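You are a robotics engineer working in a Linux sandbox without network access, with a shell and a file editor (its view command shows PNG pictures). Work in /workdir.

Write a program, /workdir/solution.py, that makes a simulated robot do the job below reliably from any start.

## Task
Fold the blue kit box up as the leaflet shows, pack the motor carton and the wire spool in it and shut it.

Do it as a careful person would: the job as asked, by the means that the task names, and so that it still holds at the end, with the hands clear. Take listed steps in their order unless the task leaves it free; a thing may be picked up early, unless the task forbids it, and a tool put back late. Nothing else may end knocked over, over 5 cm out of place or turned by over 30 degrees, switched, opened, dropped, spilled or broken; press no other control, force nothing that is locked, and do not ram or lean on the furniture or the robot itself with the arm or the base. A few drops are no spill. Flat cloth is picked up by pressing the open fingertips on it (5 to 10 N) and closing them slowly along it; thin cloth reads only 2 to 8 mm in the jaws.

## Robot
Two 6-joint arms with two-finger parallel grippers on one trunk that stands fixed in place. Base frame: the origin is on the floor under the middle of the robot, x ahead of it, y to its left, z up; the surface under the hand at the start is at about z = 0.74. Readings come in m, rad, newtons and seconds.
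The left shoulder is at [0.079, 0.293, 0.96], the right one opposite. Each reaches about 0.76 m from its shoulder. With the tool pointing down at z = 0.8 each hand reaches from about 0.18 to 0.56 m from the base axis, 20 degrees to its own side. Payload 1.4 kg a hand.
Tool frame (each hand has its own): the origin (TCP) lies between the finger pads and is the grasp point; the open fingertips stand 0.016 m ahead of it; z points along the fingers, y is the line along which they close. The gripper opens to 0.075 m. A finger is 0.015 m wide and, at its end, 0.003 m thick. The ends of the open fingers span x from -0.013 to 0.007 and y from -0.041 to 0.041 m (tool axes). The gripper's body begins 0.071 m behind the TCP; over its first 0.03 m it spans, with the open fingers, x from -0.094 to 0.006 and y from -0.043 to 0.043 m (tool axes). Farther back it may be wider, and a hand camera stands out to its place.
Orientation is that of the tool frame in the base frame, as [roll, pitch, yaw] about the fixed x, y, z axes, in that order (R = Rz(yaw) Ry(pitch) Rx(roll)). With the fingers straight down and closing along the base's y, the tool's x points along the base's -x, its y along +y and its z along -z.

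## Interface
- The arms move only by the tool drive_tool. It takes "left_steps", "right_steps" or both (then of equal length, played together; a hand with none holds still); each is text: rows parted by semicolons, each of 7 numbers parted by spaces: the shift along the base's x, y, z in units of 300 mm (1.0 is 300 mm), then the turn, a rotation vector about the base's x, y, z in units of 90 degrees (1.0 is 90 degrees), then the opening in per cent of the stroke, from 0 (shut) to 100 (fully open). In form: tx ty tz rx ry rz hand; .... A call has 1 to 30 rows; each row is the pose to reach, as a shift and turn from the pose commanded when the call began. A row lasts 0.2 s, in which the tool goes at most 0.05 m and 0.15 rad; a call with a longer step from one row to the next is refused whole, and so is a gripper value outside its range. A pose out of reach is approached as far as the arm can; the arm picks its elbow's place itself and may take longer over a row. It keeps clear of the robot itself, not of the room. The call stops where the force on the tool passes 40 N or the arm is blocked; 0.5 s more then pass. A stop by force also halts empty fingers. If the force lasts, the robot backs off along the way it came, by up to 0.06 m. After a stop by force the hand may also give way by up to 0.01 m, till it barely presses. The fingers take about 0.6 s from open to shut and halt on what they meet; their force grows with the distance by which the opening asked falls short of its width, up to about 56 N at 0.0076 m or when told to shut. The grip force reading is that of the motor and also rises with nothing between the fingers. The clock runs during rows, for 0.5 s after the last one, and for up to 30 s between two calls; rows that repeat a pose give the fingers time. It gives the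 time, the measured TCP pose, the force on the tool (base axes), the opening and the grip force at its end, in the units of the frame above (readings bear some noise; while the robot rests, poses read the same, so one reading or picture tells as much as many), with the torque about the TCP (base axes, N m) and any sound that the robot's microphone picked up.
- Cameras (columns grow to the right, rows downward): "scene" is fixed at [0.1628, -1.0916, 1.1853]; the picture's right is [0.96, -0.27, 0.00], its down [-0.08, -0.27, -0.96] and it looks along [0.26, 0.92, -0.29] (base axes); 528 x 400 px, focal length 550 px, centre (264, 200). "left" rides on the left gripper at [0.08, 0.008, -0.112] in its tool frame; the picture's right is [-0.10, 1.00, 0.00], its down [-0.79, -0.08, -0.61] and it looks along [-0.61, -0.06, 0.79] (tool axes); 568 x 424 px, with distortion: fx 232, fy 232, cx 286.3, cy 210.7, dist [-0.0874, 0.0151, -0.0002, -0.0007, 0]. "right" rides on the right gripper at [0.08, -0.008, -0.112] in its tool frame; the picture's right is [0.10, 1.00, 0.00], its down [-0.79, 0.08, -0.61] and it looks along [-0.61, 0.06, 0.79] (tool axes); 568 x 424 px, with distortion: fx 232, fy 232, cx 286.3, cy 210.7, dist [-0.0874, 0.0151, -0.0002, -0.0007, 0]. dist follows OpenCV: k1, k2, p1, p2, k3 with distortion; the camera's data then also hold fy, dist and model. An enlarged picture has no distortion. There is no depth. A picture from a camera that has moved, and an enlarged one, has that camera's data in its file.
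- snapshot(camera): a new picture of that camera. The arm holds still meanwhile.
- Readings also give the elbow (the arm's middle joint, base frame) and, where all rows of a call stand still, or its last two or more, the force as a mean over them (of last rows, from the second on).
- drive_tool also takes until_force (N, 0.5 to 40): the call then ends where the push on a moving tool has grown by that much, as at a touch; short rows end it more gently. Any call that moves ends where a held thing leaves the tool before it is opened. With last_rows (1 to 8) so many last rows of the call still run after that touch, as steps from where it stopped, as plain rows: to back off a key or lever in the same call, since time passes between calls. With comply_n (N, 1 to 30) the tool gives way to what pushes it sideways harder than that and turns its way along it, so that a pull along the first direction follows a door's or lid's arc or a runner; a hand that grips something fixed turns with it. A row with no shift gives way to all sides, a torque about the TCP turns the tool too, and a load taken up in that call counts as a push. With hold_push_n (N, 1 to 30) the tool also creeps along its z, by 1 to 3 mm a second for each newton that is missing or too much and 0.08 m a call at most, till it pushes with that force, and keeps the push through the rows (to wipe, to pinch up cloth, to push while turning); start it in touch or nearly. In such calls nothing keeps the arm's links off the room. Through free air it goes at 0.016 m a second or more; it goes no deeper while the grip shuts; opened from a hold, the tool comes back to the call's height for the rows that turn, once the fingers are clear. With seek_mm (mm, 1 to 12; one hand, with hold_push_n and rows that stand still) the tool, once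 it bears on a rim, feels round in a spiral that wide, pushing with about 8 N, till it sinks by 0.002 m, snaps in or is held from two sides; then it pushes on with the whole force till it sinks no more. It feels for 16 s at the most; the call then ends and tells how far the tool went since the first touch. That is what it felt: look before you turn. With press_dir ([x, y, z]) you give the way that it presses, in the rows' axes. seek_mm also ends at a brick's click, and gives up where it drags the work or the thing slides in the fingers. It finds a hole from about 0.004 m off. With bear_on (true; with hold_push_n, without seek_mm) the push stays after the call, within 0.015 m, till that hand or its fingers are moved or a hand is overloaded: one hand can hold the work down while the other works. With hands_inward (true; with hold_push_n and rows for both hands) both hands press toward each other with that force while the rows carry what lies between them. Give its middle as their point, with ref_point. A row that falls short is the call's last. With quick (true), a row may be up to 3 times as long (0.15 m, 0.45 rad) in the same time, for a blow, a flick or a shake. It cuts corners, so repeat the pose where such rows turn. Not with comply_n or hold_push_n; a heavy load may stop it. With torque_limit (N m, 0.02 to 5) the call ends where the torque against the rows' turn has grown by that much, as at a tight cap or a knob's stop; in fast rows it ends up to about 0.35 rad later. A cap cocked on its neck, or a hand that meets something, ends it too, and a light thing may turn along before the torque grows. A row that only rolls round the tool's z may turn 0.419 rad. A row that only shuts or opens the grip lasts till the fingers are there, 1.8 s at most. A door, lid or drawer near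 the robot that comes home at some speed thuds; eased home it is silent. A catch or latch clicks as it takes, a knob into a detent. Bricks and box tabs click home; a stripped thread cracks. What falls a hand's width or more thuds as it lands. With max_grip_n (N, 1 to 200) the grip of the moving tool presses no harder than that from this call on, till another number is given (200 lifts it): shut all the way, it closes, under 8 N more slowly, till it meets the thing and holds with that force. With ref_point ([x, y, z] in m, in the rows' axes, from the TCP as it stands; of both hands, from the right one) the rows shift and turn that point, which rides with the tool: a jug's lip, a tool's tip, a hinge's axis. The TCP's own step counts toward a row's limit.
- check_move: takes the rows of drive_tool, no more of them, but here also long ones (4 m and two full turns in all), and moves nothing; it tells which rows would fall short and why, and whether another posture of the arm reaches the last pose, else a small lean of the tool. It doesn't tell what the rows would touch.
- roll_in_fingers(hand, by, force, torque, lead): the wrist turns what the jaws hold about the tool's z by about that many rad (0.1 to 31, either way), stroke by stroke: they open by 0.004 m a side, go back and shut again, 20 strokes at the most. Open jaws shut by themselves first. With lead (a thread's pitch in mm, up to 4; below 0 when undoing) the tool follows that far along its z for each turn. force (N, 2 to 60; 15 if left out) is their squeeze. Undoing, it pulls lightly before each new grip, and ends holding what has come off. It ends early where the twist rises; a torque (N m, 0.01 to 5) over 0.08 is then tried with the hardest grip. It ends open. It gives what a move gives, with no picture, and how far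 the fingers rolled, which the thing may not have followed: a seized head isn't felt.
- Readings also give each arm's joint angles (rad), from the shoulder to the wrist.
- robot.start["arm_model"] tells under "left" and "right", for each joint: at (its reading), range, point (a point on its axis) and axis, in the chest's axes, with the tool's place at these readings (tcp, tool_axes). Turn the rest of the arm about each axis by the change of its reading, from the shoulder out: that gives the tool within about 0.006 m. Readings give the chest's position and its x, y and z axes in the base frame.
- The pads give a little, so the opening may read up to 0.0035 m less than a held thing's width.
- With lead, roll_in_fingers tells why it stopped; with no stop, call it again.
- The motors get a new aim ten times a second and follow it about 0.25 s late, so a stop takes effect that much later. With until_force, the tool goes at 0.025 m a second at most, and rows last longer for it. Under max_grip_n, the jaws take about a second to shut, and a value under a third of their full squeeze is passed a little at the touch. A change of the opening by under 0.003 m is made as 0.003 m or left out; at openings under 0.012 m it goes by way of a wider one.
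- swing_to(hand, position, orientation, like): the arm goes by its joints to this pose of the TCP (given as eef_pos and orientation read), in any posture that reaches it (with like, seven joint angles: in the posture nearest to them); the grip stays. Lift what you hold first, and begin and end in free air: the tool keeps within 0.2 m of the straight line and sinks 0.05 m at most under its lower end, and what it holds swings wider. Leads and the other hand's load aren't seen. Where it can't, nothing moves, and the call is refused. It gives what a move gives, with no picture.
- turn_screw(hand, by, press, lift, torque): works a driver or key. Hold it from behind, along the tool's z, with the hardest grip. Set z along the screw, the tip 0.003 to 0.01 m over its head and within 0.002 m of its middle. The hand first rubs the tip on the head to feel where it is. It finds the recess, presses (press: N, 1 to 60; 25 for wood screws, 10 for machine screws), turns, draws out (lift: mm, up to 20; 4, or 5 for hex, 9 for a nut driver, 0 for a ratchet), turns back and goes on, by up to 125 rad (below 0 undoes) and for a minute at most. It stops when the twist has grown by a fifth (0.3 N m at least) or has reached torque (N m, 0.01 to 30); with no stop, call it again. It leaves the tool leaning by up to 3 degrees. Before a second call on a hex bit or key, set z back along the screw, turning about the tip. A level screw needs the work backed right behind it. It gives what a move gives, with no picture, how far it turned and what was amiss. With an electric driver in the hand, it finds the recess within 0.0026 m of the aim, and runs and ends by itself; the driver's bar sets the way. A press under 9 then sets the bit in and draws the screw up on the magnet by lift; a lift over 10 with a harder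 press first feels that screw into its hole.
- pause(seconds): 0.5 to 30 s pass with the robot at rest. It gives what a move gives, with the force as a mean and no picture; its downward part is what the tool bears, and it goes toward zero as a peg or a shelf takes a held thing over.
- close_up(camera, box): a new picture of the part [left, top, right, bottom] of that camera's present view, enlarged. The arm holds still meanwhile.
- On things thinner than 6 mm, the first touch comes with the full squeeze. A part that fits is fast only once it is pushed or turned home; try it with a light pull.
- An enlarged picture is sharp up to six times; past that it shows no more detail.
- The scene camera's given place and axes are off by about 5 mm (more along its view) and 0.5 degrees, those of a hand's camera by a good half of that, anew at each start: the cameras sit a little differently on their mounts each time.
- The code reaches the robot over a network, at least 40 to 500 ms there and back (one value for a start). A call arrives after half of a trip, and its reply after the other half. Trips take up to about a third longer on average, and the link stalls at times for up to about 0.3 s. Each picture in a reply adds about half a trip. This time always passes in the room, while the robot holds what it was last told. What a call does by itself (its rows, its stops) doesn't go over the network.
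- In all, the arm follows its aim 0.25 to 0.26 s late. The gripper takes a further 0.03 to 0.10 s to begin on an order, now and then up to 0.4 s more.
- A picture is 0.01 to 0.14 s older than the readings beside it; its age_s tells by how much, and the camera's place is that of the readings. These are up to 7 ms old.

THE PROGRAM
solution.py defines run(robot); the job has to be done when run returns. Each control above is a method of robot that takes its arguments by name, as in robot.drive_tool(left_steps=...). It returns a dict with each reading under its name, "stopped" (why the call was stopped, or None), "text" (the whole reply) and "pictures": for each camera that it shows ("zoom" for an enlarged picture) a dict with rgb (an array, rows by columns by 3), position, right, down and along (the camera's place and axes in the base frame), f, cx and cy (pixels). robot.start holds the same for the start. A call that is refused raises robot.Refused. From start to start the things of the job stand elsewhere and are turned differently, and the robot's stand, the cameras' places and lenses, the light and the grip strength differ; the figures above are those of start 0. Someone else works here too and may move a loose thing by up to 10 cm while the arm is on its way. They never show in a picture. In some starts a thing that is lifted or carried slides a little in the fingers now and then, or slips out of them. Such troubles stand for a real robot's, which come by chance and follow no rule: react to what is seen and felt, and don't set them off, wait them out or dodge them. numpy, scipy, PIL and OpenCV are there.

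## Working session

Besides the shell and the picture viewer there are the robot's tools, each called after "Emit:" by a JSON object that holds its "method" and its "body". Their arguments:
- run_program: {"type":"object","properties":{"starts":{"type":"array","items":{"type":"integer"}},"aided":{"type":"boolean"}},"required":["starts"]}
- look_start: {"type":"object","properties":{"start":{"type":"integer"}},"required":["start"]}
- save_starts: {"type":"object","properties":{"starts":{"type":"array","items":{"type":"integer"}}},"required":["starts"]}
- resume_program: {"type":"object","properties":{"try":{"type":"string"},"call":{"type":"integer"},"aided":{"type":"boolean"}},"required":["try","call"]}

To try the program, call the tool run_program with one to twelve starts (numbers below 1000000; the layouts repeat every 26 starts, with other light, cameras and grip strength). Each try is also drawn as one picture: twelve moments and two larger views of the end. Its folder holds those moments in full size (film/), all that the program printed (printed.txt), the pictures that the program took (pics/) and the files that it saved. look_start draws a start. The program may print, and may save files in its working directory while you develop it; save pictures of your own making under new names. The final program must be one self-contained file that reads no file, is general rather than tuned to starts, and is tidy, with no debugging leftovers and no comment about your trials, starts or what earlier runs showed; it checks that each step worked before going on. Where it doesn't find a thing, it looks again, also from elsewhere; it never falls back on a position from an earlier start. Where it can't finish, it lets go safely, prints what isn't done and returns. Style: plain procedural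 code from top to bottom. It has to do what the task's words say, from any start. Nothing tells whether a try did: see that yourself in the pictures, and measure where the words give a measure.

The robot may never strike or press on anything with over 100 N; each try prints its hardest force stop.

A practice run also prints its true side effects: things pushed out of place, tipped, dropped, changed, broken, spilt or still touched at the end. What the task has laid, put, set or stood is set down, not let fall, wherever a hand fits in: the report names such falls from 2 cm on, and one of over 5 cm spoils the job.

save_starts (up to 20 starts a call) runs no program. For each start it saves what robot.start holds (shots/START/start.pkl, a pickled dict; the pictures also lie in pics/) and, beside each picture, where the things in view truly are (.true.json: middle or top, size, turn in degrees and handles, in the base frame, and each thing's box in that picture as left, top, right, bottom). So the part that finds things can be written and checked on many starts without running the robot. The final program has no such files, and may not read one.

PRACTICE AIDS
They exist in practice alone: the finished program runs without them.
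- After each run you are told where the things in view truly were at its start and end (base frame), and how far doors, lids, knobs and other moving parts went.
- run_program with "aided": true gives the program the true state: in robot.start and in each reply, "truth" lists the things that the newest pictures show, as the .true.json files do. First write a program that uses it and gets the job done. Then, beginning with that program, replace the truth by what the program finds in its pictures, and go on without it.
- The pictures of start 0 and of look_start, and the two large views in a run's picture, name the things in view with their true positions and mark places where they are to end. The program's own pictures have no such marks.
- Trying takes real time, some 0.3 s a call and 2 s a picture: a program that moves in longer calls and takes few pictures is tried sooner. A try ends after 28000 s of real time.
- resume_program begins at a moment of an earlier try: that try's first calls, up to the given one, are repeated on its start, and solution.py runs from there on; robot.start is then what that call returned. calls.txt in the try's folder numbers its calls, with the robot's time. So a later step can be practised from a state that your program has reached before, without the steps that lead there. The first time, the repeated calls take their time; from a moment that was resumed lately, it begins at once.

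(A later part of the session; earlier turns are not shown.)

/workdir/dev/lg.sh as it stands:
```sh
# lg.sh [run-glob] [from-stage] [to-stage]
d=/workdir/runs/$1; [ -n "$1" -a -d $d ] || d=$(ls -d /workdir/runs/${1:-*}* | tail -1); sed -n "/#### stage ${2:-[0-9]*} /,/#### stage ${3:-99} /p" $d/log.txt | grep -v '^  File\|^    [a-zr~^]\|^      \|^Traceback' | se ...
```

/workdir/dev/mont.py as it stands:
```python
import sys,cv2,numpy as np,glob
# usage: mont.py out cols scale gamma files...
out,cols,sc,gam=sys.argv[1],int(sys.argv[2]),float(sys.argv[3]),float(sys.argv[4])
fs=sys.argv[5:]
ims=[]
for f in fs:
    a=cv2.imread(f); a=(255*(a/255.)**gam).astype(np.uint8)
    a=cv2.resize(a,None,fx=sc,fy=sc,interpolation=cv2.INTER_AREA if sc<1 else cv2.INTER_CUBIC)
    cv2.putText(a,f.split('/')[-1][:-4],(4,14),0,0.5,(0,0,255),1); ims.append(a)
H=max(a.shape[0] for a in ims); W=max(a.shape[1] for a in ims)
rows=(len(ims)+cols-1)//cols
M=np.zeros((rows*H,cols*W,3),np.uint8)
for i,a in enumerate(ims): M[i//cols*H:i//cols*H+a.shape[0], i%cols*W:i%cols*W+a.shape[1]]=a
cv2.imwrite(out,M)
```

```bash
cd /workdir && grep -m1 -o 'the arm would meet.*' runs/085_start9/calls.txt runs/085_start9/log.txt | cut -c1-300; sh dev/lg.sh 085_start4 21 22 | cut -c1-140 | head -24;  sh dev/lg.sh 085_start4 13 14 | grep -v travel | cut -c1-130 | head -24; sh dev/lg.sh 085_start9 5 6 | sed -n '7,26p' | cut -c1-120
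```

```text
runs/085_start9/log.txt:the arm would meet the robot's body; short by 0.013 m and 0.035 rad)
#### stage 21 shut the lid call 577 time 1090.7 real 676
 578 r travel -107 5 106 > -109 3 109 box(-2,-1,1,t0) 
LOOK 579 r 156/0.54 153/0.53 ok [421.1 -61.6 54.8] err [-0.2 2.3 -0.6] beR 95/89 bk 14/13 wL 88/84 flap 73/79 cpu2.6
 580 r travel -247 -63 150 > -245 -60 149 box(-2,-1,1,t0) 
 581 r travel -73 10 100 > -74 7 102 box(-2,-1,1,t0) 
 582 r -73 10 15 > -72 8 19 F-0,-1,0 g40 box(-2,-1,1,t0) 
 583 r -73 10 15 > -74 10 14 b-1,2,-4 F0,-1,-1 g40 box(-2,-1,1,t0) 
 584 r jaws 0 > 8.6 box(-2,-1,1,t0) 
 585 r -73 10 18 > -76 11 15 F-3,1,-1 g9 box(-2,-1,1,t0) 
 586 r -46 -52 18 > -49 -52 18 F-3,2,-1 g9 box(8,-5,49,t1) 
 587 r -73 10 1 > -75 11 12 F0,2,5 g8 box(-2,0,0,t0) 
 588 r -75 11 12 > -75 11 13 F-0,-1,1 g8 box(-2,0,0,t0) 
 589 r jaws 40 > 40.6 box(-10,0,0,t0) sR=87 top=54 in=85 fr=86 sL=87
 590 r -75 11 97 > -77 13 91 F-1,-1,-2 g40 box(-22,2,0,t15) feR=88 top=19 in=100 fr=76 feL=88 bk=7 
 591 r travel -68 83 106 > -72 87 102 box(-11,59,-14,t13) top=-5 in=126 fr=81 lid=1 
LOOK 592 r 12/0.03? 33/0.09? FAILED [430. -55. 103.] err [54.7 24. 13.6] top 77/-5 in 102/126 fr 90/81 beR 95/89 bk 14/8 flap 73/79 cpu3.0
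 593 r travel -117 95 104 > -117 72 113 box(-52,75,21,t28) 
LOOK 594 r 4/0.01? 39/0.10? FAILED [430. -55. 103.] err [ 61.7 68. -21.4] top 77/-6 in 102/128 fr 90/80 beR 95/89 bk 14/6 flap 73/79 cpu3.0
 595 r travel -43 105 164 > -48 110 158 box(-8,57,-43,t10) sR=89 in=129 sL=89 
LOOK 596 r 15/0.04? 16/0.06? FAILED [430. -55. 103.] err [53.7 21. 42.6] top 77/-6 in 102/129 fr 90/80 beR 95/89 bk 14/7 wL 88/84 flap 73/80
 597 r travel -68 83 106 > -71 89 104 box(-11,61,-14,t11) 
LOOK 598 r 10/0.03? 24/0.08? FAILED [430. -55. 103.] err [56.7 24. 13.6] top 77/-6 in 102/129 fr 90/80 beR 95/89 bk 14/7 flap 73/80 cpu0.4
 599 r travel -117 95 104 > -119 72 114 box(-54,76,21,t26) 
LOOK 600 r 1/0.00? 26/0.07? FAILED [430. -55. 103.] err [ 61.7 70. -21.4] top 77/-6 in 102/130 fr 90/80 beR 95/89 bk 14/7 flap 73/80 cpu0.5
#### stage 13 fold the right back ear in call 382 time 708.7 real 434
LOOK 385 r 286/0.71 ok [400.1 -10.1 90.1] err [ 0.8 1.9 -0.3] beL 99/95 cpu1.2
 387 r -62 10 52 > -62 9 54 F-0,0,2 g0 box(-2,1,0,t0) 
 388 r -62 10 44 > -66 11 43 F-1,1,12 g0 box(-2,-0,0,t0) 
LOOK 390 l 320/0.77 ok [399.2 -12.7 89.7] err [-1.1 -0.8 -0.6] cpu0.2
 392 l 114 -88 22 > 112 -89 26 F2,3,2 g41  
 393 l 114 -88 22 > 114 -87 20 b2,0,-4 F-1,-3,-0 g41  
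 394 l jaws 0 > 2.1  
 396 l 35 -74 22 > 40 -57 21 b2,0,-4 F2,3,2 g3 box(-10,-0,10,t0) beR=144 
 397 l 71 -46 21 > 73 -42 21 b2,0,-4 F1,3,1 g2 box(-7,-4,7,t0) beR=88 
 398 l 73 -42 21 > 72 -42 21 F-2,-4,0 g2 box(-7,-4,7,t0) 
 399 l jaws 24 > 24.2 box(-7,-4,7,t0) beR=84
 400 l 72 -43 91 > 73 -41 87 F1,1,-1 g24 box(-7,-4,7,t0) 
LOOK 402 l 323/0.77? 322/0.76? FAILED [399.2 -12.7 89.7] err [-4.1 7.2 -6.6] beR 94/84 cpu2.4
LOOK 404 l 172/0.80 ok [402.7 -20.2 96.1] err [-0.6 -0.2 -0.3] beR 83/84 cpu1.1
 405 r -59 9 100 > -59 12 97 F2,1,-3 g0  
 406 l 148 55 112 > 150 57 109 F0,-0,-1 g0  
 408 r -58 12 107 > -58 14 102 F1,0,-0 g0  
#### again 13 call 409
LOOK 411 r 271/0.71 ok [403.1 -19.8 96.3] err [-0.2 0.2 -0. ] cpu1.2
 414 r -73 10 15 > -73 7 19 F0,-0,1 g40  
 415 r -73 10 15 > -74 12 14 b-0,3,-4 F-1,0,0 g40  
 416 r jaws 0 > 8.6  
 417 r -73 10 18 > -75 12 16 F-1,2,-1 g9  
 137 r travel -59 -89 106 > -56 -86 109  
LOOK 138 r 300/0.85 ok [390.1 3.8 -4.3] err [-0.2 0.5 0. ] cpu0.2
 139 r travel -20 -117 52 > -21 -113 55  
 140 r -20 -107 1 > -17 -109 8 F1,1,5 g75  
 141 r -20 -72 3 > -20 -95 5 F1,-5,3 g75  
 142 r -20 -112 52 > -21 -113 50 F-3,-1,1 g75 box(-1,-1,-0,t1) 
 143 r -20 -112 97 > -22 -114 94 F-1,0,-1 g75 box(-1,-1,-0,t1) 
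 144 r travel -59 -89 106 > -58 -91 105 box(-1,-1,-0,t1) 
LOOK 145 r 284/0.84 ok [390.1 3.8 -4.4] err [ 0.9 0.5 -0. ] cpu0.2
 146 r travel 5 -152 80 > 4 -150 80 box(-1,-1,0,t1) 
 147 r 5 -139 40 > 2 -141 39 F0,-2,3 g45 box(-1,-1,0,t1) 
 148 r 5 -133 20 > 3 -133 21 F-1,-2,2 g45 box(-1,-1,0,t1) 
 149 r 5 -133 26 > 4 -133 24 F0,-0,-1 g45 box(-1,-1,0,t1) 
 150 r 5 -91 25 > 17 -114 21 F-3,-12,6 g46 box(5,5,3,t0) 
 151 r 5 -91 25 > 26 -106 21 b-9,18,0 F1,-14,5 g46 box(9,10,5,t0) 
 152 r 5 -91 25 > 26 -106 21 b-13,15,0 F4,-12,1 g46 box(9,10,5,t0) 
 153 r 5 -91 25 > 26 -107 21 b-15,13,0 F4,-10,0 g46 box(9,10,5,t0) 
 154 r 5 -98 9 > 6 -100 7 F-2,-1,3 g0 box(10,12,6,t0) 
 155 l -20 127 85 > -22 126 81 F0,0,-1 g0 box(9,12,6,t0) sL=4 
 156 l travel -83 291 150 > -82 286 148 box(9,12,6,t0) 
```

```bash
cd /workdir && ls runs/085_start4/pics | tail -8; grep -n '^ *58[4-9]\|^ *590' runs/085_start4/calls.txt | cut -c1-250; python dev/mont.py /tmp/m.png 2 1 0.6 $(ls runs/085_start4/pics/*right.png | tail -6 | head -2)
```

```text
655_right.json
655_right.png
657_right.json
657_right.png
659_right.json
659_right.png
661_right.json
661_right.png
584:584 1103.8 s drive_tool
585:585 1104.9 s drive_tool
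586:586 1107.2 s drive_tool
587:587 1108.2 s drive_tool
588:588 1109.3 s drive_tool
589:589 1111.0 s drive_tool
590:590 1112.9 s drive_tool
```

View /tmp/m.png

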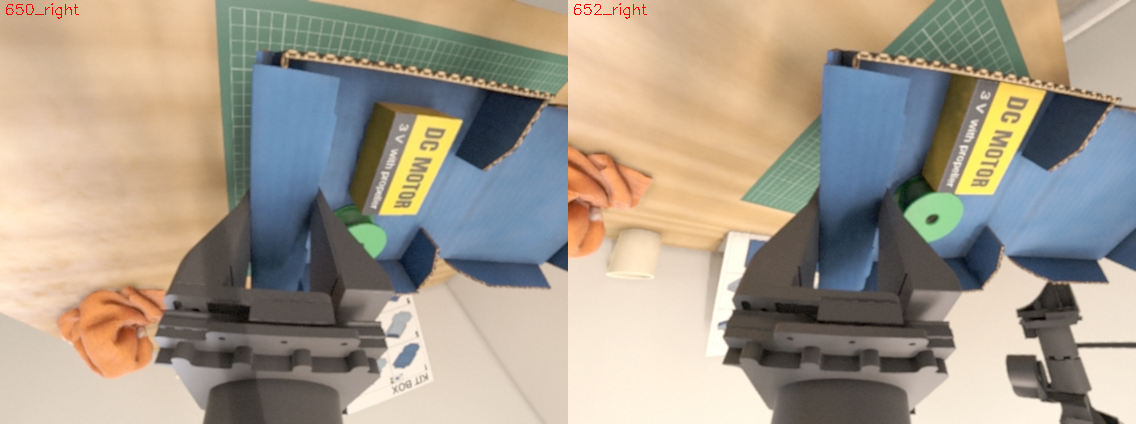

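```bash
cd /workdir && sh dev/lg.sh 085_start4 11 21 | grep 'top=\|in=\|^ !\|stage\|r jaws' | sed -n '12,70p' | cut -c1-150; grep -h 'heard' runs/08[345]_start*/log.txt | sed 's/.*heard/heard/' | sort | uniq -c
```

```text
 310 r -65 -39 19 > -61 -39 24 b2,-0,-20 F-1,-1,0 g28 box(4,2,-1,t0) sR=84 top=16 in=120 sL=84 CUT 
 311 r -67 -39 18 > -60 -38 21 b2,-0,-20 F-8,5,13 g25 box(4,2,-1,t0) top=21 
 312 r -67 -39 18 > -60 -38 21 b2,-1,-20 F-7,3,11 g24 box(4,2,-1,t0) in=124 
 313 r -70 -39 15 > -63 -38 17 b2,-1,-20 F-7,4,11 g17 box(4,2,-1,t0) sR=86 top=36 sL=86 
 314 r -72 -39 14 > -64 -39 16 b2,-1,-20 F-5,-0,10 g13 box(4,2,0,t0) top=48 in=122 
 315 r jaws 0 > 8.3 box(4,2,0,t0) top=57
 316 r -67 -39 15 > -67 -41 15 F-1,-1,2 g12 box(4,2,0,t0) top=51 
 ! 317 stopped in row 6 (right hand): the held thing left the tool; the commanded pose is now the measured one
 318 r -67 -39 15 > -69 -41 15 F-2,3,0 g9 box(4,2,0,t0) top=57 CUT 
 329 l -71 70 50 > -71 71 51 b-0,1,-2 F4,2,7 g0 box(1,5,0,t0) in=120 
 ! 330 stopped in row 4 (right hand): the held thing left the tool; the commanded pose is now the measured one
 ! 332 stopped in row 12 (right hand): the held thing left the tool; the commanded pose is now the measured one
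 333 l -71 70 50 > -79 71 53 b-0,1,-2 F-2,-1,1 g0 box(1,4,0,t0) top=61 in=118 CUT 
 ! 335 stopped in row 21 (left hand): the arm was blocked (hand on something outside); the commanded pose is now the measured one
 ! 338 stopped in row 12 (left hand): the force on the tool passed its limit at 40 N (the readings are from after the stop); the commanded pose is now
 353 l -71 70 50 > -68 78 41 b-0,-2,-2 F-1,-1,23 g0 box(0,4,1,t0) sR=89 top=77 in=103 sL=89 
 ! 354 heard: click, click
 354 r -73 -40 9 > -73 -40 5 F2,-1,7 g9 box(0,4,1,t0) top=81 in=100 
 360 r jaws 40 > 40.3 box(0,4,1,t0) 
#### stage 12 fold the left back ear in call 361 time 665.2 real 405
#### stage 13 fold the right back ear in call 382 time 708.7 real 434
 416 r jaws 0 > 8.6  
 421 r jaws 40 > 39.5  top=78
#### stage 14 fold the back wall up call 447 time 833.6 real 512
 453 r jaws 0 > 8.6  in=103
#### stage 15 fold the left wing call 467 time 873.0 real 540
#### stage 16 fold the right wing call 479 time 904.8 real 564
#### stage 17 fold the lid's flap call 493 time 935.6 real 587
#### stage 18 turn the box for packing call 508 time 974.9 real 621
 511 r jaws 40 > 39.5 box(1,2,-0,t0) top=75
 519 r jaws 0 > 8.6 box(-2,1,-0,t0) in=105
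 524 r jaws 40 > 40.6 box(-2,-3,0,t0) 
#### stage 19 pack the carton call 527 time 1005.9 real 637
#### stage 20 pack the spool call 552 time 1051.4 real 658
 562 r jaws 0 > 46.8 box(-2,-1,1,t0) 
 571 r jaws 68 > 67.9 box(-2,-1,1,t0) 
#### stage 21 shut the lid call 577 time 1090.7 real 676
     10 heard: click, click
```

```bash
cd /workdir && sh dev/lg.sh 085_start17 11 22 | sed -n '/click/,$p' | grep 'top=\|in=\|^ !\|stage\|r jaws\|again' | head -34 | cut -c1-150; for r in 084_start1 084_start2 084_start3 084_start8 084_start15 085_start5; do echo $r $(sed -n '/click/,$p' runs/$r/log.txt | grep -o 'top=[0-9]*\|#### stage [0-9]*' | sed 's/#### stage /s/' | tr '\n' ' '); done
```

```text
 ! 514 heard: click, click
 514 r -72 -40 3 > -73 -39 2 F-2,1,8 g9 box(-1,5,0,t0) top=80 in=101 
 520 r jaws 40 > 40.6 box(-0,3,0,t0) top=78
#### stage 12 fold the left back ear in call 521 time 1012.8 real 568
#### stage 13 fold the right back ear in call 546 time 1070.3 real 601
#### stage 14 fold the back wall up call 569 time 1123.7 real 636
 575 r jaws 0 > 8.6  in=102
#### stage 15 fold the left wing call 589 time 1165.3 real 664
#### stage 16 fold the right wing call 601 time 1198.4 real 687
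#### stage 17 fold the lid's flap call 613 time 1229.0 real 713
 620 l 240 25 99 > 239 23 99 F-3,-2,0 g2 box(0,-2,1,t0) top=76 flap=81 
#### stage 18 turn the box for packing call 627 time 1268.0 real 747
 630 r jaws 40 > 39.8  top=75
 638 r jaws 0 > 8.6  in=105 flap=79
 643 r jaws 40 > 39.4  top=73
#### stage 19 pack the carton call 646 time 1301.9 real 763
#### stage 20 pack the spool call 674 time 1354.2 real 788
 684 r jaws 0 > 45.6 box(-2,-1,1,t0) 
 693 r jaws 68 > 67.5 box(-2,-1,1,t0) 
#### stage 21 shut the lid call 699 time 1397.5 real 807
 706 r jaws 0 > 8.6 box(-1,-2,1,t0) in=107
 711 r jaws 40 > 39.4  sL=87 top=59 in=96
 712 r -73 9 99 > -74 10 95 F0,-3,-2 g39 box(-8,1,1,t0) sL=81 feL=86 fr=56 bk=11 top=43 in=69 sR=82 feR=83 
 716 r -93 10 14 > -99 6 23 F-2,-1,3 g0 box(18,-3,-0,t0) fr=15 top=47 in=73 sR=74 feR=77 
 722 l -4 10 84 > 22 10 115 F12,3,9 g0 box(22,-5,-0,t7) sL=76 beL=148 wL=71 fr=33 bk=109 in=70 lid=18 feR=84 wR=64 
 723 r -120 10 100 > -120 11 102 F-1,-1,-0 g0 box(-15,-8,-0,t0) sL=73 feL=90 beL=141 wL=69 fr=30 bk=107 top=42 in=68 feR=91 
 744 l -3 10 49 > -18 6 45 b-0,0,-45 F6,2,12 g0 box(-17,-8,-0,t0) sL=76 beL=169 wL=-12 in=82 lid=66 feR=90 beR=168 flap=41 wR=-12 
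 745 l -4 10 44 > -17 6 46 F2,1,6 g0 box(-17,-8,-0,t0) wL=-9 top=48 sR=74 flap=43 wR=-8 
 746 l -17 6 160 > -16 8 155 F1,-0,-1 g0 box(-35,-7,3,t0) sL=72 beL=101 wL=13 fr=20 bk=79 top=46 in=74 lid=42 flap=62 wR=11 REACH -0.01 
#### again 21 call 762
 777 r -73 10 15 > -75 9 25 F-0,3,2 g39 box(6,7,0,t0) fr=7 top=53 in=92 
 778 r -73 10 15 > -75 9 17 b1,1,-9 F-1,0,1 g39 box(6,7,0,t0) fr=0 top=56 in=103 
 779 r jaws 0 > 0.0 box(9,6,-1,t0) fr=5 bk=62 top=54 in=110 lid=35
 781 r jaws 40 > 40.2 box(-3,7,0,t0) in=106
084_start1 top=82 s14 s15 s16 top=80 s17 s18 s19 s20 top=78 top=77 s21 s22 s23 top=75 s24
084_start2 top=80 top=78 s14 s15 s16 s17 s18 s19 s20 top=76 top=75 s21 s22 s23 top=72 s24
084_start3 top=80 s14 s15 s16 s17 s18 top=79 s19 s20 top=77 s21 s22 s23 top=74 s24
084_start8 top=82 top=80 s14 s15 s16 s17 s18 s19 s20 top=78 top=76 s21 s22 s23 top=75 s24
084_start15 top=80 top=78 s14 s15 s16 s17 s18 s19 s20 top=76 s21 s22 s23 top=73 s24
085_start5 top=82 top=80 s12 s13 s14 s15 s16 s17 s18 top=78 top=76 s19 s20 s21 top=75
```

```bash
cd /workdir; wc src/*; cat src/a_head.py src/b_arm.py
```

```text
  202  1072  7899 src/a_head.py
  270  1487 12358 src/b_arm.py
  290  2232 17078 src/c_see.py
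  257  1300 10061 src/d_moves.py
  506  2477 19374 src/e_steps.py
 1525  8568 66770 total
"""Fold the blue kit box, pack the motor carton and the wire spool in it, and shut it.

Lengths are in millimetres and angles in degrees; joint angles are in radians.
Box axes: u points from the front wall to the lid, v to the left of that, z up from the table.
A pose is (fingertip position, tool axes, jaw gap), in box axes unless it is said to be in base axes.
Folded card springs back to about six tenths of its fold, so most creases are folded too far first.
"""
from types import SimpleNamespace

import cv2
import numpy as np
from scipy.spatial.transform import Rotation

LEFT, RIGHT = 1, -1
HAND = {LEFT: "left", RIGHT: "right"}
U, V, Z = np.eye(3)
TABLE = 740.0
CARD = 3.0
TIP = 16.0 * Z
STROKE = 75.0
JOINTS = [0, 1, 3, 4, 5, 6]

ITEMS = {
    "carton": SimpleNamespace(hand=LEFT, width=45, seen_at=28, ring=66, contrast=0.04, likeness=0.6, aside=(450, 400)),
    "spool": SimpleNamespace(hand=RIGHT, width=48, seen_at=13, ring=48, contrast=0.02, likeness=0.7, aside=(450, -370)),
}

S = SimpleNamespace()  # all that is known about the robot and the work


class Unfinished(Exception):
    """The job cannot go on."""


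# ---------------------------------------------------------------- geometry

def sin(degrees):
    return np.sin(np.radians(degrees))


def cos(degrees):
    return np.cos(np.radians(degrees))


def length(vector):
    return np.linalg.norm(vector, axis=-1)


def wrap(degrees):
    return (degrees + 180) % 360 - 180


def from_rotvec(vector):
    return cv2.Rodrigues(np.array(vector, float))[0]


def to_rotvec(matrix):
    return Rotation.from_matrix(matrix).as_rotvec()


def turn(axis, degrees):
    return from_rotvec(axis * np.radians(degrees))


def tool_axes(along, wedge):
    """The fingers point along the first vector; their wide side, opposite the camera, faces the second."""
    z = along / length(along)
    x = z * (wedge @ z) - wedge
    x /= length(x)
    return np.column_stack([x, np.cross(z, x), z])


def upright(wedge, lean=0, towards=0):
    """Fingers down, wide side to the heading `wedge`, then tipped by `lean` to point to the heading `towards`."""
    return turn(turn(Z, towards) @ V, -lean) @ tool_axes(-Z, turn(Z, wedge) @ U)


def shifted(pose, shift=(0, 0, 0), gap=None):
    return np.add(pose[0], shift), pose[1], pose[2] if gap is None else gap


def backed(pose, distance):
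    return shifted(pose, -distance * pose[1][:, 2])


def swung(pose, rotation, pivot=(0, 0, 0)):
    return pivot + rotation @ np.subtract(pose[0], pivot), rotation @ pose[1], pose[2]


def box_frame(place=None):
    x, y, heading = S.state[-3:] if place is None else place
    return turn(Z, heading), np.array([x, y, TABLE])


def to_base(pose, place=None):
    rotation, origin = box_frame(place)
    return origin + rotation @ pose[0], rotation @ pose[1], pose[2]


def to_box(pose):
    rotation, origin = box_frame()
    return rotation.T @ (pose[0] - origin), rotation.T @ pose[1], pose[2]


# ---------------------------------------------------------------- the blank

def make_panels():
    """Every panel with its parent, a point on its crease, the direction away from that, and its flat outline."""
    def mirrored(points):
        return [(u, -v) for u, v in points[::-1]]

    middle = {
        "base": (None, 0, 1, [(76.5, 86.5), (-76.5, 86.5)]),
        "front": ("base", -76.5, -1, [(-76.5, 88), (-120, 88)]),
        "top": ("front", -120, -1, [(-120, 84), (-126.3, 84)]),
        "inner": ("top", -126.3, -1, [(-126.3, 83.7), (-168, 81)]),
        "back": ("base", 76.5, 1, [(120, 86.5), (76.5, 86.5)]),
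        "lid": ("back", 120, 1, [(263, 83), (120, 83)]),
        "flap": ("lid", 263, 1, [(297.5, 65.5), (263, 77.2)]),
    }
    outlines = {
        "side": [(73.5, 86.5), (73.5, 129.9), (-73.5, 129.9), (-73.5, 86.5)],
        "front ear": [(-73.5, 90.1), (-73.5, 127.9), (-110, 127.9), (-129.6, 117.8), (-129.6, 90.1)],
        "back ear": [(123.7, 90.1), (123.7, 117.8), (104, 127.9), (73.5, 127.9), (73.5, 90.1)],
        "wing": [(255.5, 83), (242.6, 117), (164.5, 117), (152, 111), (141, 104), (133, 97.5), (128, 90.5), (126, 83)],
    }
    rows = [(name, parent, u * U, way * U, half + mirrored(half)) for name, (parent, u, way, half) in middle.items()]
    for side, word in HAND.items():
        creases = {"side": ("base", 86.5 * side * V, side * V), "front ear": (word + " side", -73.5 * U, -U),
                   "back ear": (word + " side", 73.5 * U, U), "wing": ("lid", 83 * side * V, side * V)}
        for name, points in outlines.items():
            rows.append((f"{word} {name}", *creases[name], points if side == LEFT else mirrored(points)))
    panels = {}
    for name, parent, point, away, outline in rows:
        outline = np.array(outline, float)
        edges = np.roll(outline, -1, 0) - outline
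        normals = np.c_[edges[:, 1], -edges[:, 0]] / length(edges)[:, None]
        panels[name] = SimpleNamespace(
            parent=parent, point=point, away=away, axis=np.cross(away, Z), outline=outline, normals=normals,
            offsets=(normals * outline).sum(1), chain=[name] + panels[parent].chain if parent else [])
    return panels


PANELS = make_panels()
SLOTS = [np.array([(-72.8, b), (-67.8, b), (-67.8, a), (-72.8, a)]) for a, b in ((29.3, 66.2), (-66.2, -29.3))]


def make_rim_samples():
    """Points along the rims of both faces of every panel: panel number, face, u, v and the rim's direction."""
    samples = []
    for number, (name, panel) in enumerate(PANELS.items()):
        for loop in [panel.outline] + (SLOTS if name == "base" else []):
            for a, b in zip(loop, np.roll(loop, -1, 0)):
                span = length(b - a)
                count = max(1, int((span - 2) / (4 if span > 50 else 2.4)))
                for i in range(count):
                    u, v = a + (b - a) / span * (1 + (span - 2) * (i + 0.5) / count)
                    on_tab = u < -167.5 and 27 < abs(v) < 68
                    samples += [] if on_tab else [[number, face, u, v, *(b - a) / span] for face in (1, -1)]
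    return np.array(samples)


def make_face_samples():
    """Points spread over the panels: panel number, u and v."""
    grid = np.mgrid[-165:300:14, -126:127:12].reshape(2, -1).T
    return np.vstack([np.insert(grid[(grid @ panel.normals.T < panel.offsets - 1).all(1)], 0, number, 1)
                      for number, panel in enumerate(PANELS.values())])


RIM_SAMPLES = make_rim_samples()
FACE_SAMPLES = make_face_samples()


def fold(angles):
    """The rotation and shift that take every panel from the flat blank to its place in box axes."""
    places = {"base": (np.eye(3), CARD / 2 * Z)}
    for name, panel in list(PANELS.items())[1:]:
        rotation, shift = places[panel.parent]
        bend = turn(panel.axis, angles[name])
        places[name] = rotation @ bend, shift + rotation @ (panel.point - bend @ panel.point)
    return places


def folded_points(angles, numbers, flat):
    """Flat points of the numbered panels in box axes, with the rotations of their panels."""
    rotations, shifts = (np.array(part)[numbers] for part in zip(*fold(angles).values()))
    return np.einsum("nij,nj->ni", rotations, flat) + shifts, rotations


def on_panel(name, angle, along, radius, toward, slant, gap=0, flip=False, others=None):
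    """The pose that pinches a panel, folded by `angle`, at `radius` from its crease and `along` that crease.

    At slant 0 the fingers come over the free edge; at slant 90 they lie along the crease and point `toward`.
    """
    panel = PANELS[name]
    rotation, shift = fold({**S.angles, **(others or {}), name: angle})[name]
    point = panel.point + radius * panel.away + along * np.abs(toward)
    fingers = toward * sin(slant) - panel.away * cos(slant)
    wedge = toward * cos(slant) + panel.away * sin(slant)
    return rotation @ point + shift, rotation @ tool_axes(fingers, -wedge if flip else wedge), gap


# ---------------------------------------------------------------- the arms

# Errors of one arm: joint zeros (6), camera shift and turn (6), base shift and turn (6), sag of four joints (4).
ERROR_MEAN = np.r_[np.zeros(15), np.radians([0, -0.8, 0]), 0.001, 0.0005, 0.010, 0.014]
ERROR_SPREAD = np.r_[np.radians([0.8, 0.8, 1.0, 1.7, 1.7, 2.6]), 2.3, 2.3, 2.6, np.radians([0.3, 0.25, 0.2]),
                     7, 3, 2, np.radians([0.35, 0.4, 0.2]), 0.0004, 0.002, 0.004, 0.005]
ERRORS = {LEFT: slice(0, 22), RIGHT: slice(22, 44)}
BACKLASH = 0.0017
LEAST_ELBOW = 0.6  # a straighter arm moves in jerks
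GIVE = np.array([0.0125, 0.0135, 0.013, 0.11, 0.114, 0.1]) / 1000  # radians for each newton millimetre


def reading(hand, name):
    return np.array(S.reply[f"{HAND[hand]}_{name}"])


def joints(hand):
    return reading(hand, "joint angles")[JOINTS]


def jaw_gap(hand):
    return 1000 * float(reading(hand, "finger_gap"))


def read_pose(hand):
    return 1000 * reading(hand, "eef_pos"), Rotation.from_euler("xyz", reading(hand, "orientation")).as_matrix()


def camera_frame(picture):
    axes = np.column_stack([picture["right"], picture["down"], picture["along"]])
    return Rotation.from_matrix(axes).as_matrix(), 1000 * np.array(picture["position"])


def begin(robot):
    """Set up the knowledge from the robot's first reply."""
    S.robot, S.reply, S.arm = robot, robot.start, {}
    chest, chest_axes = np.array(S.reply["chest position"]), np.array(S.reply["chest axes"]).T
    for hand, word in HAND.items():
        model = S.reply["arm_model"][word]
        position, axes = read_pose(hand)
        camera_axes, camera = camera_frame(S.reply["pictures"][word])
        joint_axes = np.array(model["axis"])[JOINTS] @ chest_axes.T
        S.arm[hand] = SimpleNamespace(
            at=np.array(model["at"])[JOINTS], limits=np.array(model["range"])[JOINTS].T + [[0.025], [-0.025]],
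            points=1000 * (np.array(model["point"])[JOINTS] @ chest_axes.T + chest),
            axes=joint_axes / length(joint_axes)[:, None], tcp=position, tool=axes,
            camera=axes.T @ (camera - position), camera_axes=axes.T @ camera_axes,
            command=(position, axes, STROKE), bias=np.zeros(3), push=np.zeros(3), play=0.0, adrift=False)
        S.arm[hand].limits[0, 2] = LEAST_ELBOW
    S.state = np.r_[ERROR_MEAN, ERROR_MEAN, 420, 0, 0]
    S.covariance = np.diag(np.r_[ERROR_SPREAD, ERROR_SPREAD, 0, 0, 0] ** 2)
    S.angles = {name: 0.0 for name in PANELS}
    S.locked, S.items, S.clicks = {"base"}, {}, 0


def forward(hand, q):
    """The TCP, the tool axes, and the points and axes of the joints for these joint angles."""
    arm = S.arm[hand]
    rotation, shift, points, axes = np.eye(3), np.zeros(3), [], []
    for point, axis, change in zip(arm.points, arm.axes, q - arm.at):
        points.append(rotation @ point + shift)
        axes.append(rotation @ axis)
        rotation = rotation @ from_rotvec(axis * change)
        shift = points[-1] - rotation @ point
    return rotation @ arm.tcp + shift, rotation @ arm.tool, np.array(points), np.array(axes)


def inverse(hand, position, axes, q=None):
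    """Joint angles for a TCP pose, and how far they stay from their limits; out of reach, the tool's turn gives way."""
    arm = S.arm[hand]
    if q is None:
        out = position - arm.points[0]
        heading = np.arctan2(out[1], out[0])
        roll = np.radians(wrap(np.degrees(np.arctan2(-axes[1, 0], -axes[0, 0]) - heading)))
        q = np.array([-heading * hand, 0.6, 1.5, 0.8, 1.57, np.clip(roll * hand, -1.8, 1.8)])
    for _ in range(40):
        now, now_axes, points, joint_axes = forward(hand, q)
        error = np.r_[position - now, 60 * to_rotvec(axes @ now_axes.T)]
        jacobian = np.vstack([np.cross(joint_axes, now - points).T, 60 * joint_axes.T])
        for _ in range(2):
            change = jacobian.T @ np.linalg.solve(jacobian @ jacobian.T + 10 * np.eye(6), error)
            jacobian[:, ((q <= arm.limits[0]) & (change < 0)) | ((q >= arm.limits[1]) & (change > 0))] = 0
        if np.abs(change).max() < 1e-4:
            break
        q = np.clip(q + change * min(1, 0.4 / np.abs(change).max()), *arm.limits)
    return q, np.min([q - arm.limits[0], arm.limits[1] - q]) - length(error) / 60


def pose_error(hand, q, errors):
    """The shift and the turn that lead from the tool's read pose to its true one."""
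    arm = S.arm[hand]
    position, axes, points, joint_axes = forward(hand, q)
    centres = np.array([points[1:3].mean(0), points[2:4].mean(0), points[4], points[5] + 40 * axes[:, 2]])
    weights = np.outer([0.0118, 0.0098, 0.0059, 0.0069], -Z)
    load = [joint_axes[j] @ np.cross(centres[j - 1:] - points[j], weights[j - 1:]).sum(0) for j in range(1, 5)]
    bent, bent_axes = forward(hand, q + errors[:6] + np.r_[arm.play, errors[18:] * load, 0])[:2]
    tilt = from_rotvec(errors[15:18])
    return tilt @ (bent - arm.points[0]) + arm.points[0] + errors[12:15] - position, tilt @ bent_axes @ axes.T


def fingertip(hand):
    """The true pose of a hand."""
    position, axes = read_pose(hand)
    shift, rotation = pose_error(hand, joints(hand), S.state[ERRORS[hand]])
    return to_box((position + shift + rotation @ axes @ TIP, rotation @ axes, jaw_gap(hand)))


def motor_pose(hand, pose, q=None):
    """The TCP pose to command so that the hand truly takes this pose, and the joint angles there."""
    tip, axes, gap = to_base(pose)
    shift, rotation = np.zeros(3), np.eye(3)
    for _ in range(2):
        q = inverse(hand, tip - axes @ TIP - shift, rotation.T @ axes, q)[0]
        shift, rotation = pose_error(hand, q, S.state[ERRORS[hand]])
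    return (tip - axes @ TIP - shift, rotation.T @ axes, gap), q


def pushing(hand, target, q):
    """The TCP pose to command so that the soft joints give the fingertip its wanted push at the target."""
    if not S.arm[hand].push.any():
        return target
    position, axes, points, joint_axes = forward(hand, q)
    torques = np.cross(joint_axes, position + axes @ TIP - points) @ S.arm[hand].push
    return (*forward(hand, q + GIVE * torques)[:2], target[2])


def make_rows(hand, targets, step):
    """Short steps from the commanded pose through the targets, each of them within the arm's reach."""
    start, q, rows = S.arm[hand].command, joints(hand), []
    for position, axes, gap in targets:
        rotvec = to_rotvec(axes @ start[1].T)
        count = int(max(length(position - start[0]) / step, length(rotvec) / 0.135)) + 1
        for t in np.arange(1, count + 1) / count:
            q = inverse(hand, start[0] + (position - start[0]) * t, from_rotvec(rotvec * t) @ start[1], q)[0]
            rows.append((*forward(hand, q)[:2], start[2] + (gap - start[2]) * t))
        start = rows[-1]
    return rows


def row_text(start, row):
    numbers = np.r_[(row[0] - start[0]) / 300, to_rotvec(row[1] @ start[1].T) / (np.pi / 2),
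                    np.clip(100 * row[2] / STROKE, 0, 100)]
    return " ".join(f"{number:.5f}" for number in numbers)


def drive(targets, step=30, dwell=0, **options):
    """Run hands through TCP poses, given as {hand: [pose, ...]}; False if the motion was cut short."""
    rows = {hand: make_rows(hand, poses, step) for hand, poses in targets.items()}
    count = max(len(part) for part in rows.values()) + round(dwell / 0.2)
    for first in range(0, count, 30):
        before = {hand: (arm.command, joints(hand)[0]) for hand, arm in S.arm.items()}
        steps = {}
        for hand, part in rows.items():
            chunk = [part[min(i, len(part) - 1)] for i in range(first, min(first + 30, count))]
            steps[HAND[hand] + "_steps"] = ";".join(row_text(S.arm[hand].command, row) for row in chunk)
            S.arm[hand].command = chunk[-1]
        S.reply = S.robot.drive_tool(**steps, **options)
        S.clicks += sum(line.count("click") for line in S.reply["text"].splitlines() if line.startswith("heard"))
        complete = True
        for hand, arm in S.arm.items():
            arm.play = np.clip(arm.play - joints(hand)[0] + before[hand][1], -BACKLASH, BACKLASH)
            short = f"{HAND[hand]} hand out of reach" in S.reply["text"]
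            arm.adrift |= bool(S.reply["stopped"]) or short
            if S.reply["stopped"] or short and length(read_pose(hand)[0] - arm.command[0]) > 10:
                arm.command, complete = (*read_pose(hand), arm.command[2]), False
        if not complete:
            # A stop takes the push off both hands, so a hand that holds the work down has to press again.
            idle = {hand: [before[hand][0]] for hand in HAND if hand not in rows}
            for _ in range(3 if idle else 0):
                if S.reply["stopped"]:
                    drive({**idle, **{hand: [S.arm[hand].command] for hand in rows}})
            return False
    return True


def move_together(paths, **options):
    targets = {}
    for hand, poses in paths.items():
        q, targets[hand] = joints(hand), []
        for pose in poses:
            target, q = motor_pose(hand, pose, q)
            targets[hand].append(shifted(pushing(hand, target, q), S.arm[hand].bias))
    return drive(targets, **options)


def move(hand, *poses, **options):
    return move_together({hand: poses}, **options)


def correct(hand, pose, axes=(1, 1, 1), gain=0.9, limit=20):
    """Lead the hand's commands by what it trails behind this pose; gives the error that was found."""
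    arm = S.arm[hand]
    error = (pose[0] - fingertip(hand)[0]) * axes
    arm.bias = arm.bias + gain * box_frame()[0] @ error
    arm.bias *= limit / max(limit, length(arm.bias))
    return length(error)


def relax(hand):
    S.arm[hand].bias, S.arm[hand].push = np.zeros(3), np.zeros(3)


def push(hand, pose, force, **options):
    """Bear with a force, in newtons along the box's axes, on what the fingertips meet at a pose."""
    S.arm[hand].push = box_frame()[0] @ force
    return move(hand, pose, **{"step": 12, **options})


def settle(hand, pose, within=2.0, axes=(1, 1, 1), limit=20, **options):
    """Move to a pose and correct for the soft joints until the hand is there."""
    for _ in range(4):
        move(hand, pose, **options)
        if length((pose[0] - fingertip(hand)[0]) * axes) < within:
            return True
        correct(hand, pose, axes, limit=limit)
    return False


def travel(hand, pose, **options):
    """Go through free air by the joints, so that the wrist turns the way it can."""
    arm = S.arm[hand]
    relax(hand)
    target, goal = motor_pose(hand, pose)
    start, height = joints(hand), read_pose(hand)[0][2]
    way = []
    for t in np.linspace(0, 1, int(np.abs(goal - start).max() / 0.35) + 2)[1:-1]:
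        position, axes = forward(hand, start + (goal - start) * t)[:2]
        way.append((np.r_[position[:2], height + (target[0][2] - height) * t], axes, pose[2]))
    if not drive({hand: way + [target]}, step=40, **options):
        return False
    if arm.adrift:
        # After a stop the commanded pose is known only roughly; this sets it anew.
        position, axes, _ = arm.command
        S.reply = S.robot.swing_to(hand=HAND[hand], position=(position / 1000).tolist(),
                                   orientation=Rotation.from_matrix(axes).as_euler("xyz").tolist(),
                                   like=reading(hand, "joint angles").tolist())
        arm.adrift = False
    return True


def set_jaws(hand, gap, dwell=0.6, **options):
    return drive({hand: [shifted(S.arm[hand].command, gap=gap)]}, dwell=dwell, **options)


def wait(hand, seconds):
    drive({hand: [S.arm[hand].command]}, dwell=seconds)


def park(hand):
    if length(read_pose(hand)[0] - [330, 300 * hand, 905]) > 25:
        travel(hand, to_box((np.array([330, 300 * hand, 890]), upright(0), 0)))


def press(hand, point, axes, force):
    """Come down on a point with the shut fingertips, and bear on it."""
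    pose = (np.array(point, float), axes, 0)
    travel(hand, shifted(pose, 75 * Z))
    settle(hand, shifted(pose, 8 * Z), 3)
    push(hand, pose, -force * Z)


def rise(hand, height=85):
    """Take the load off a hand, then lift it straight up."""
    relax(hand)
    pose = shifted(fingertip(hand), gap=S.arm[hand].command[2])
    for _ in range(2):
        if move(hand, shifted(pose, 4 * Z), shifted(pose, max(10, height - pose[0][2]) * Z), step=20):
            return
```

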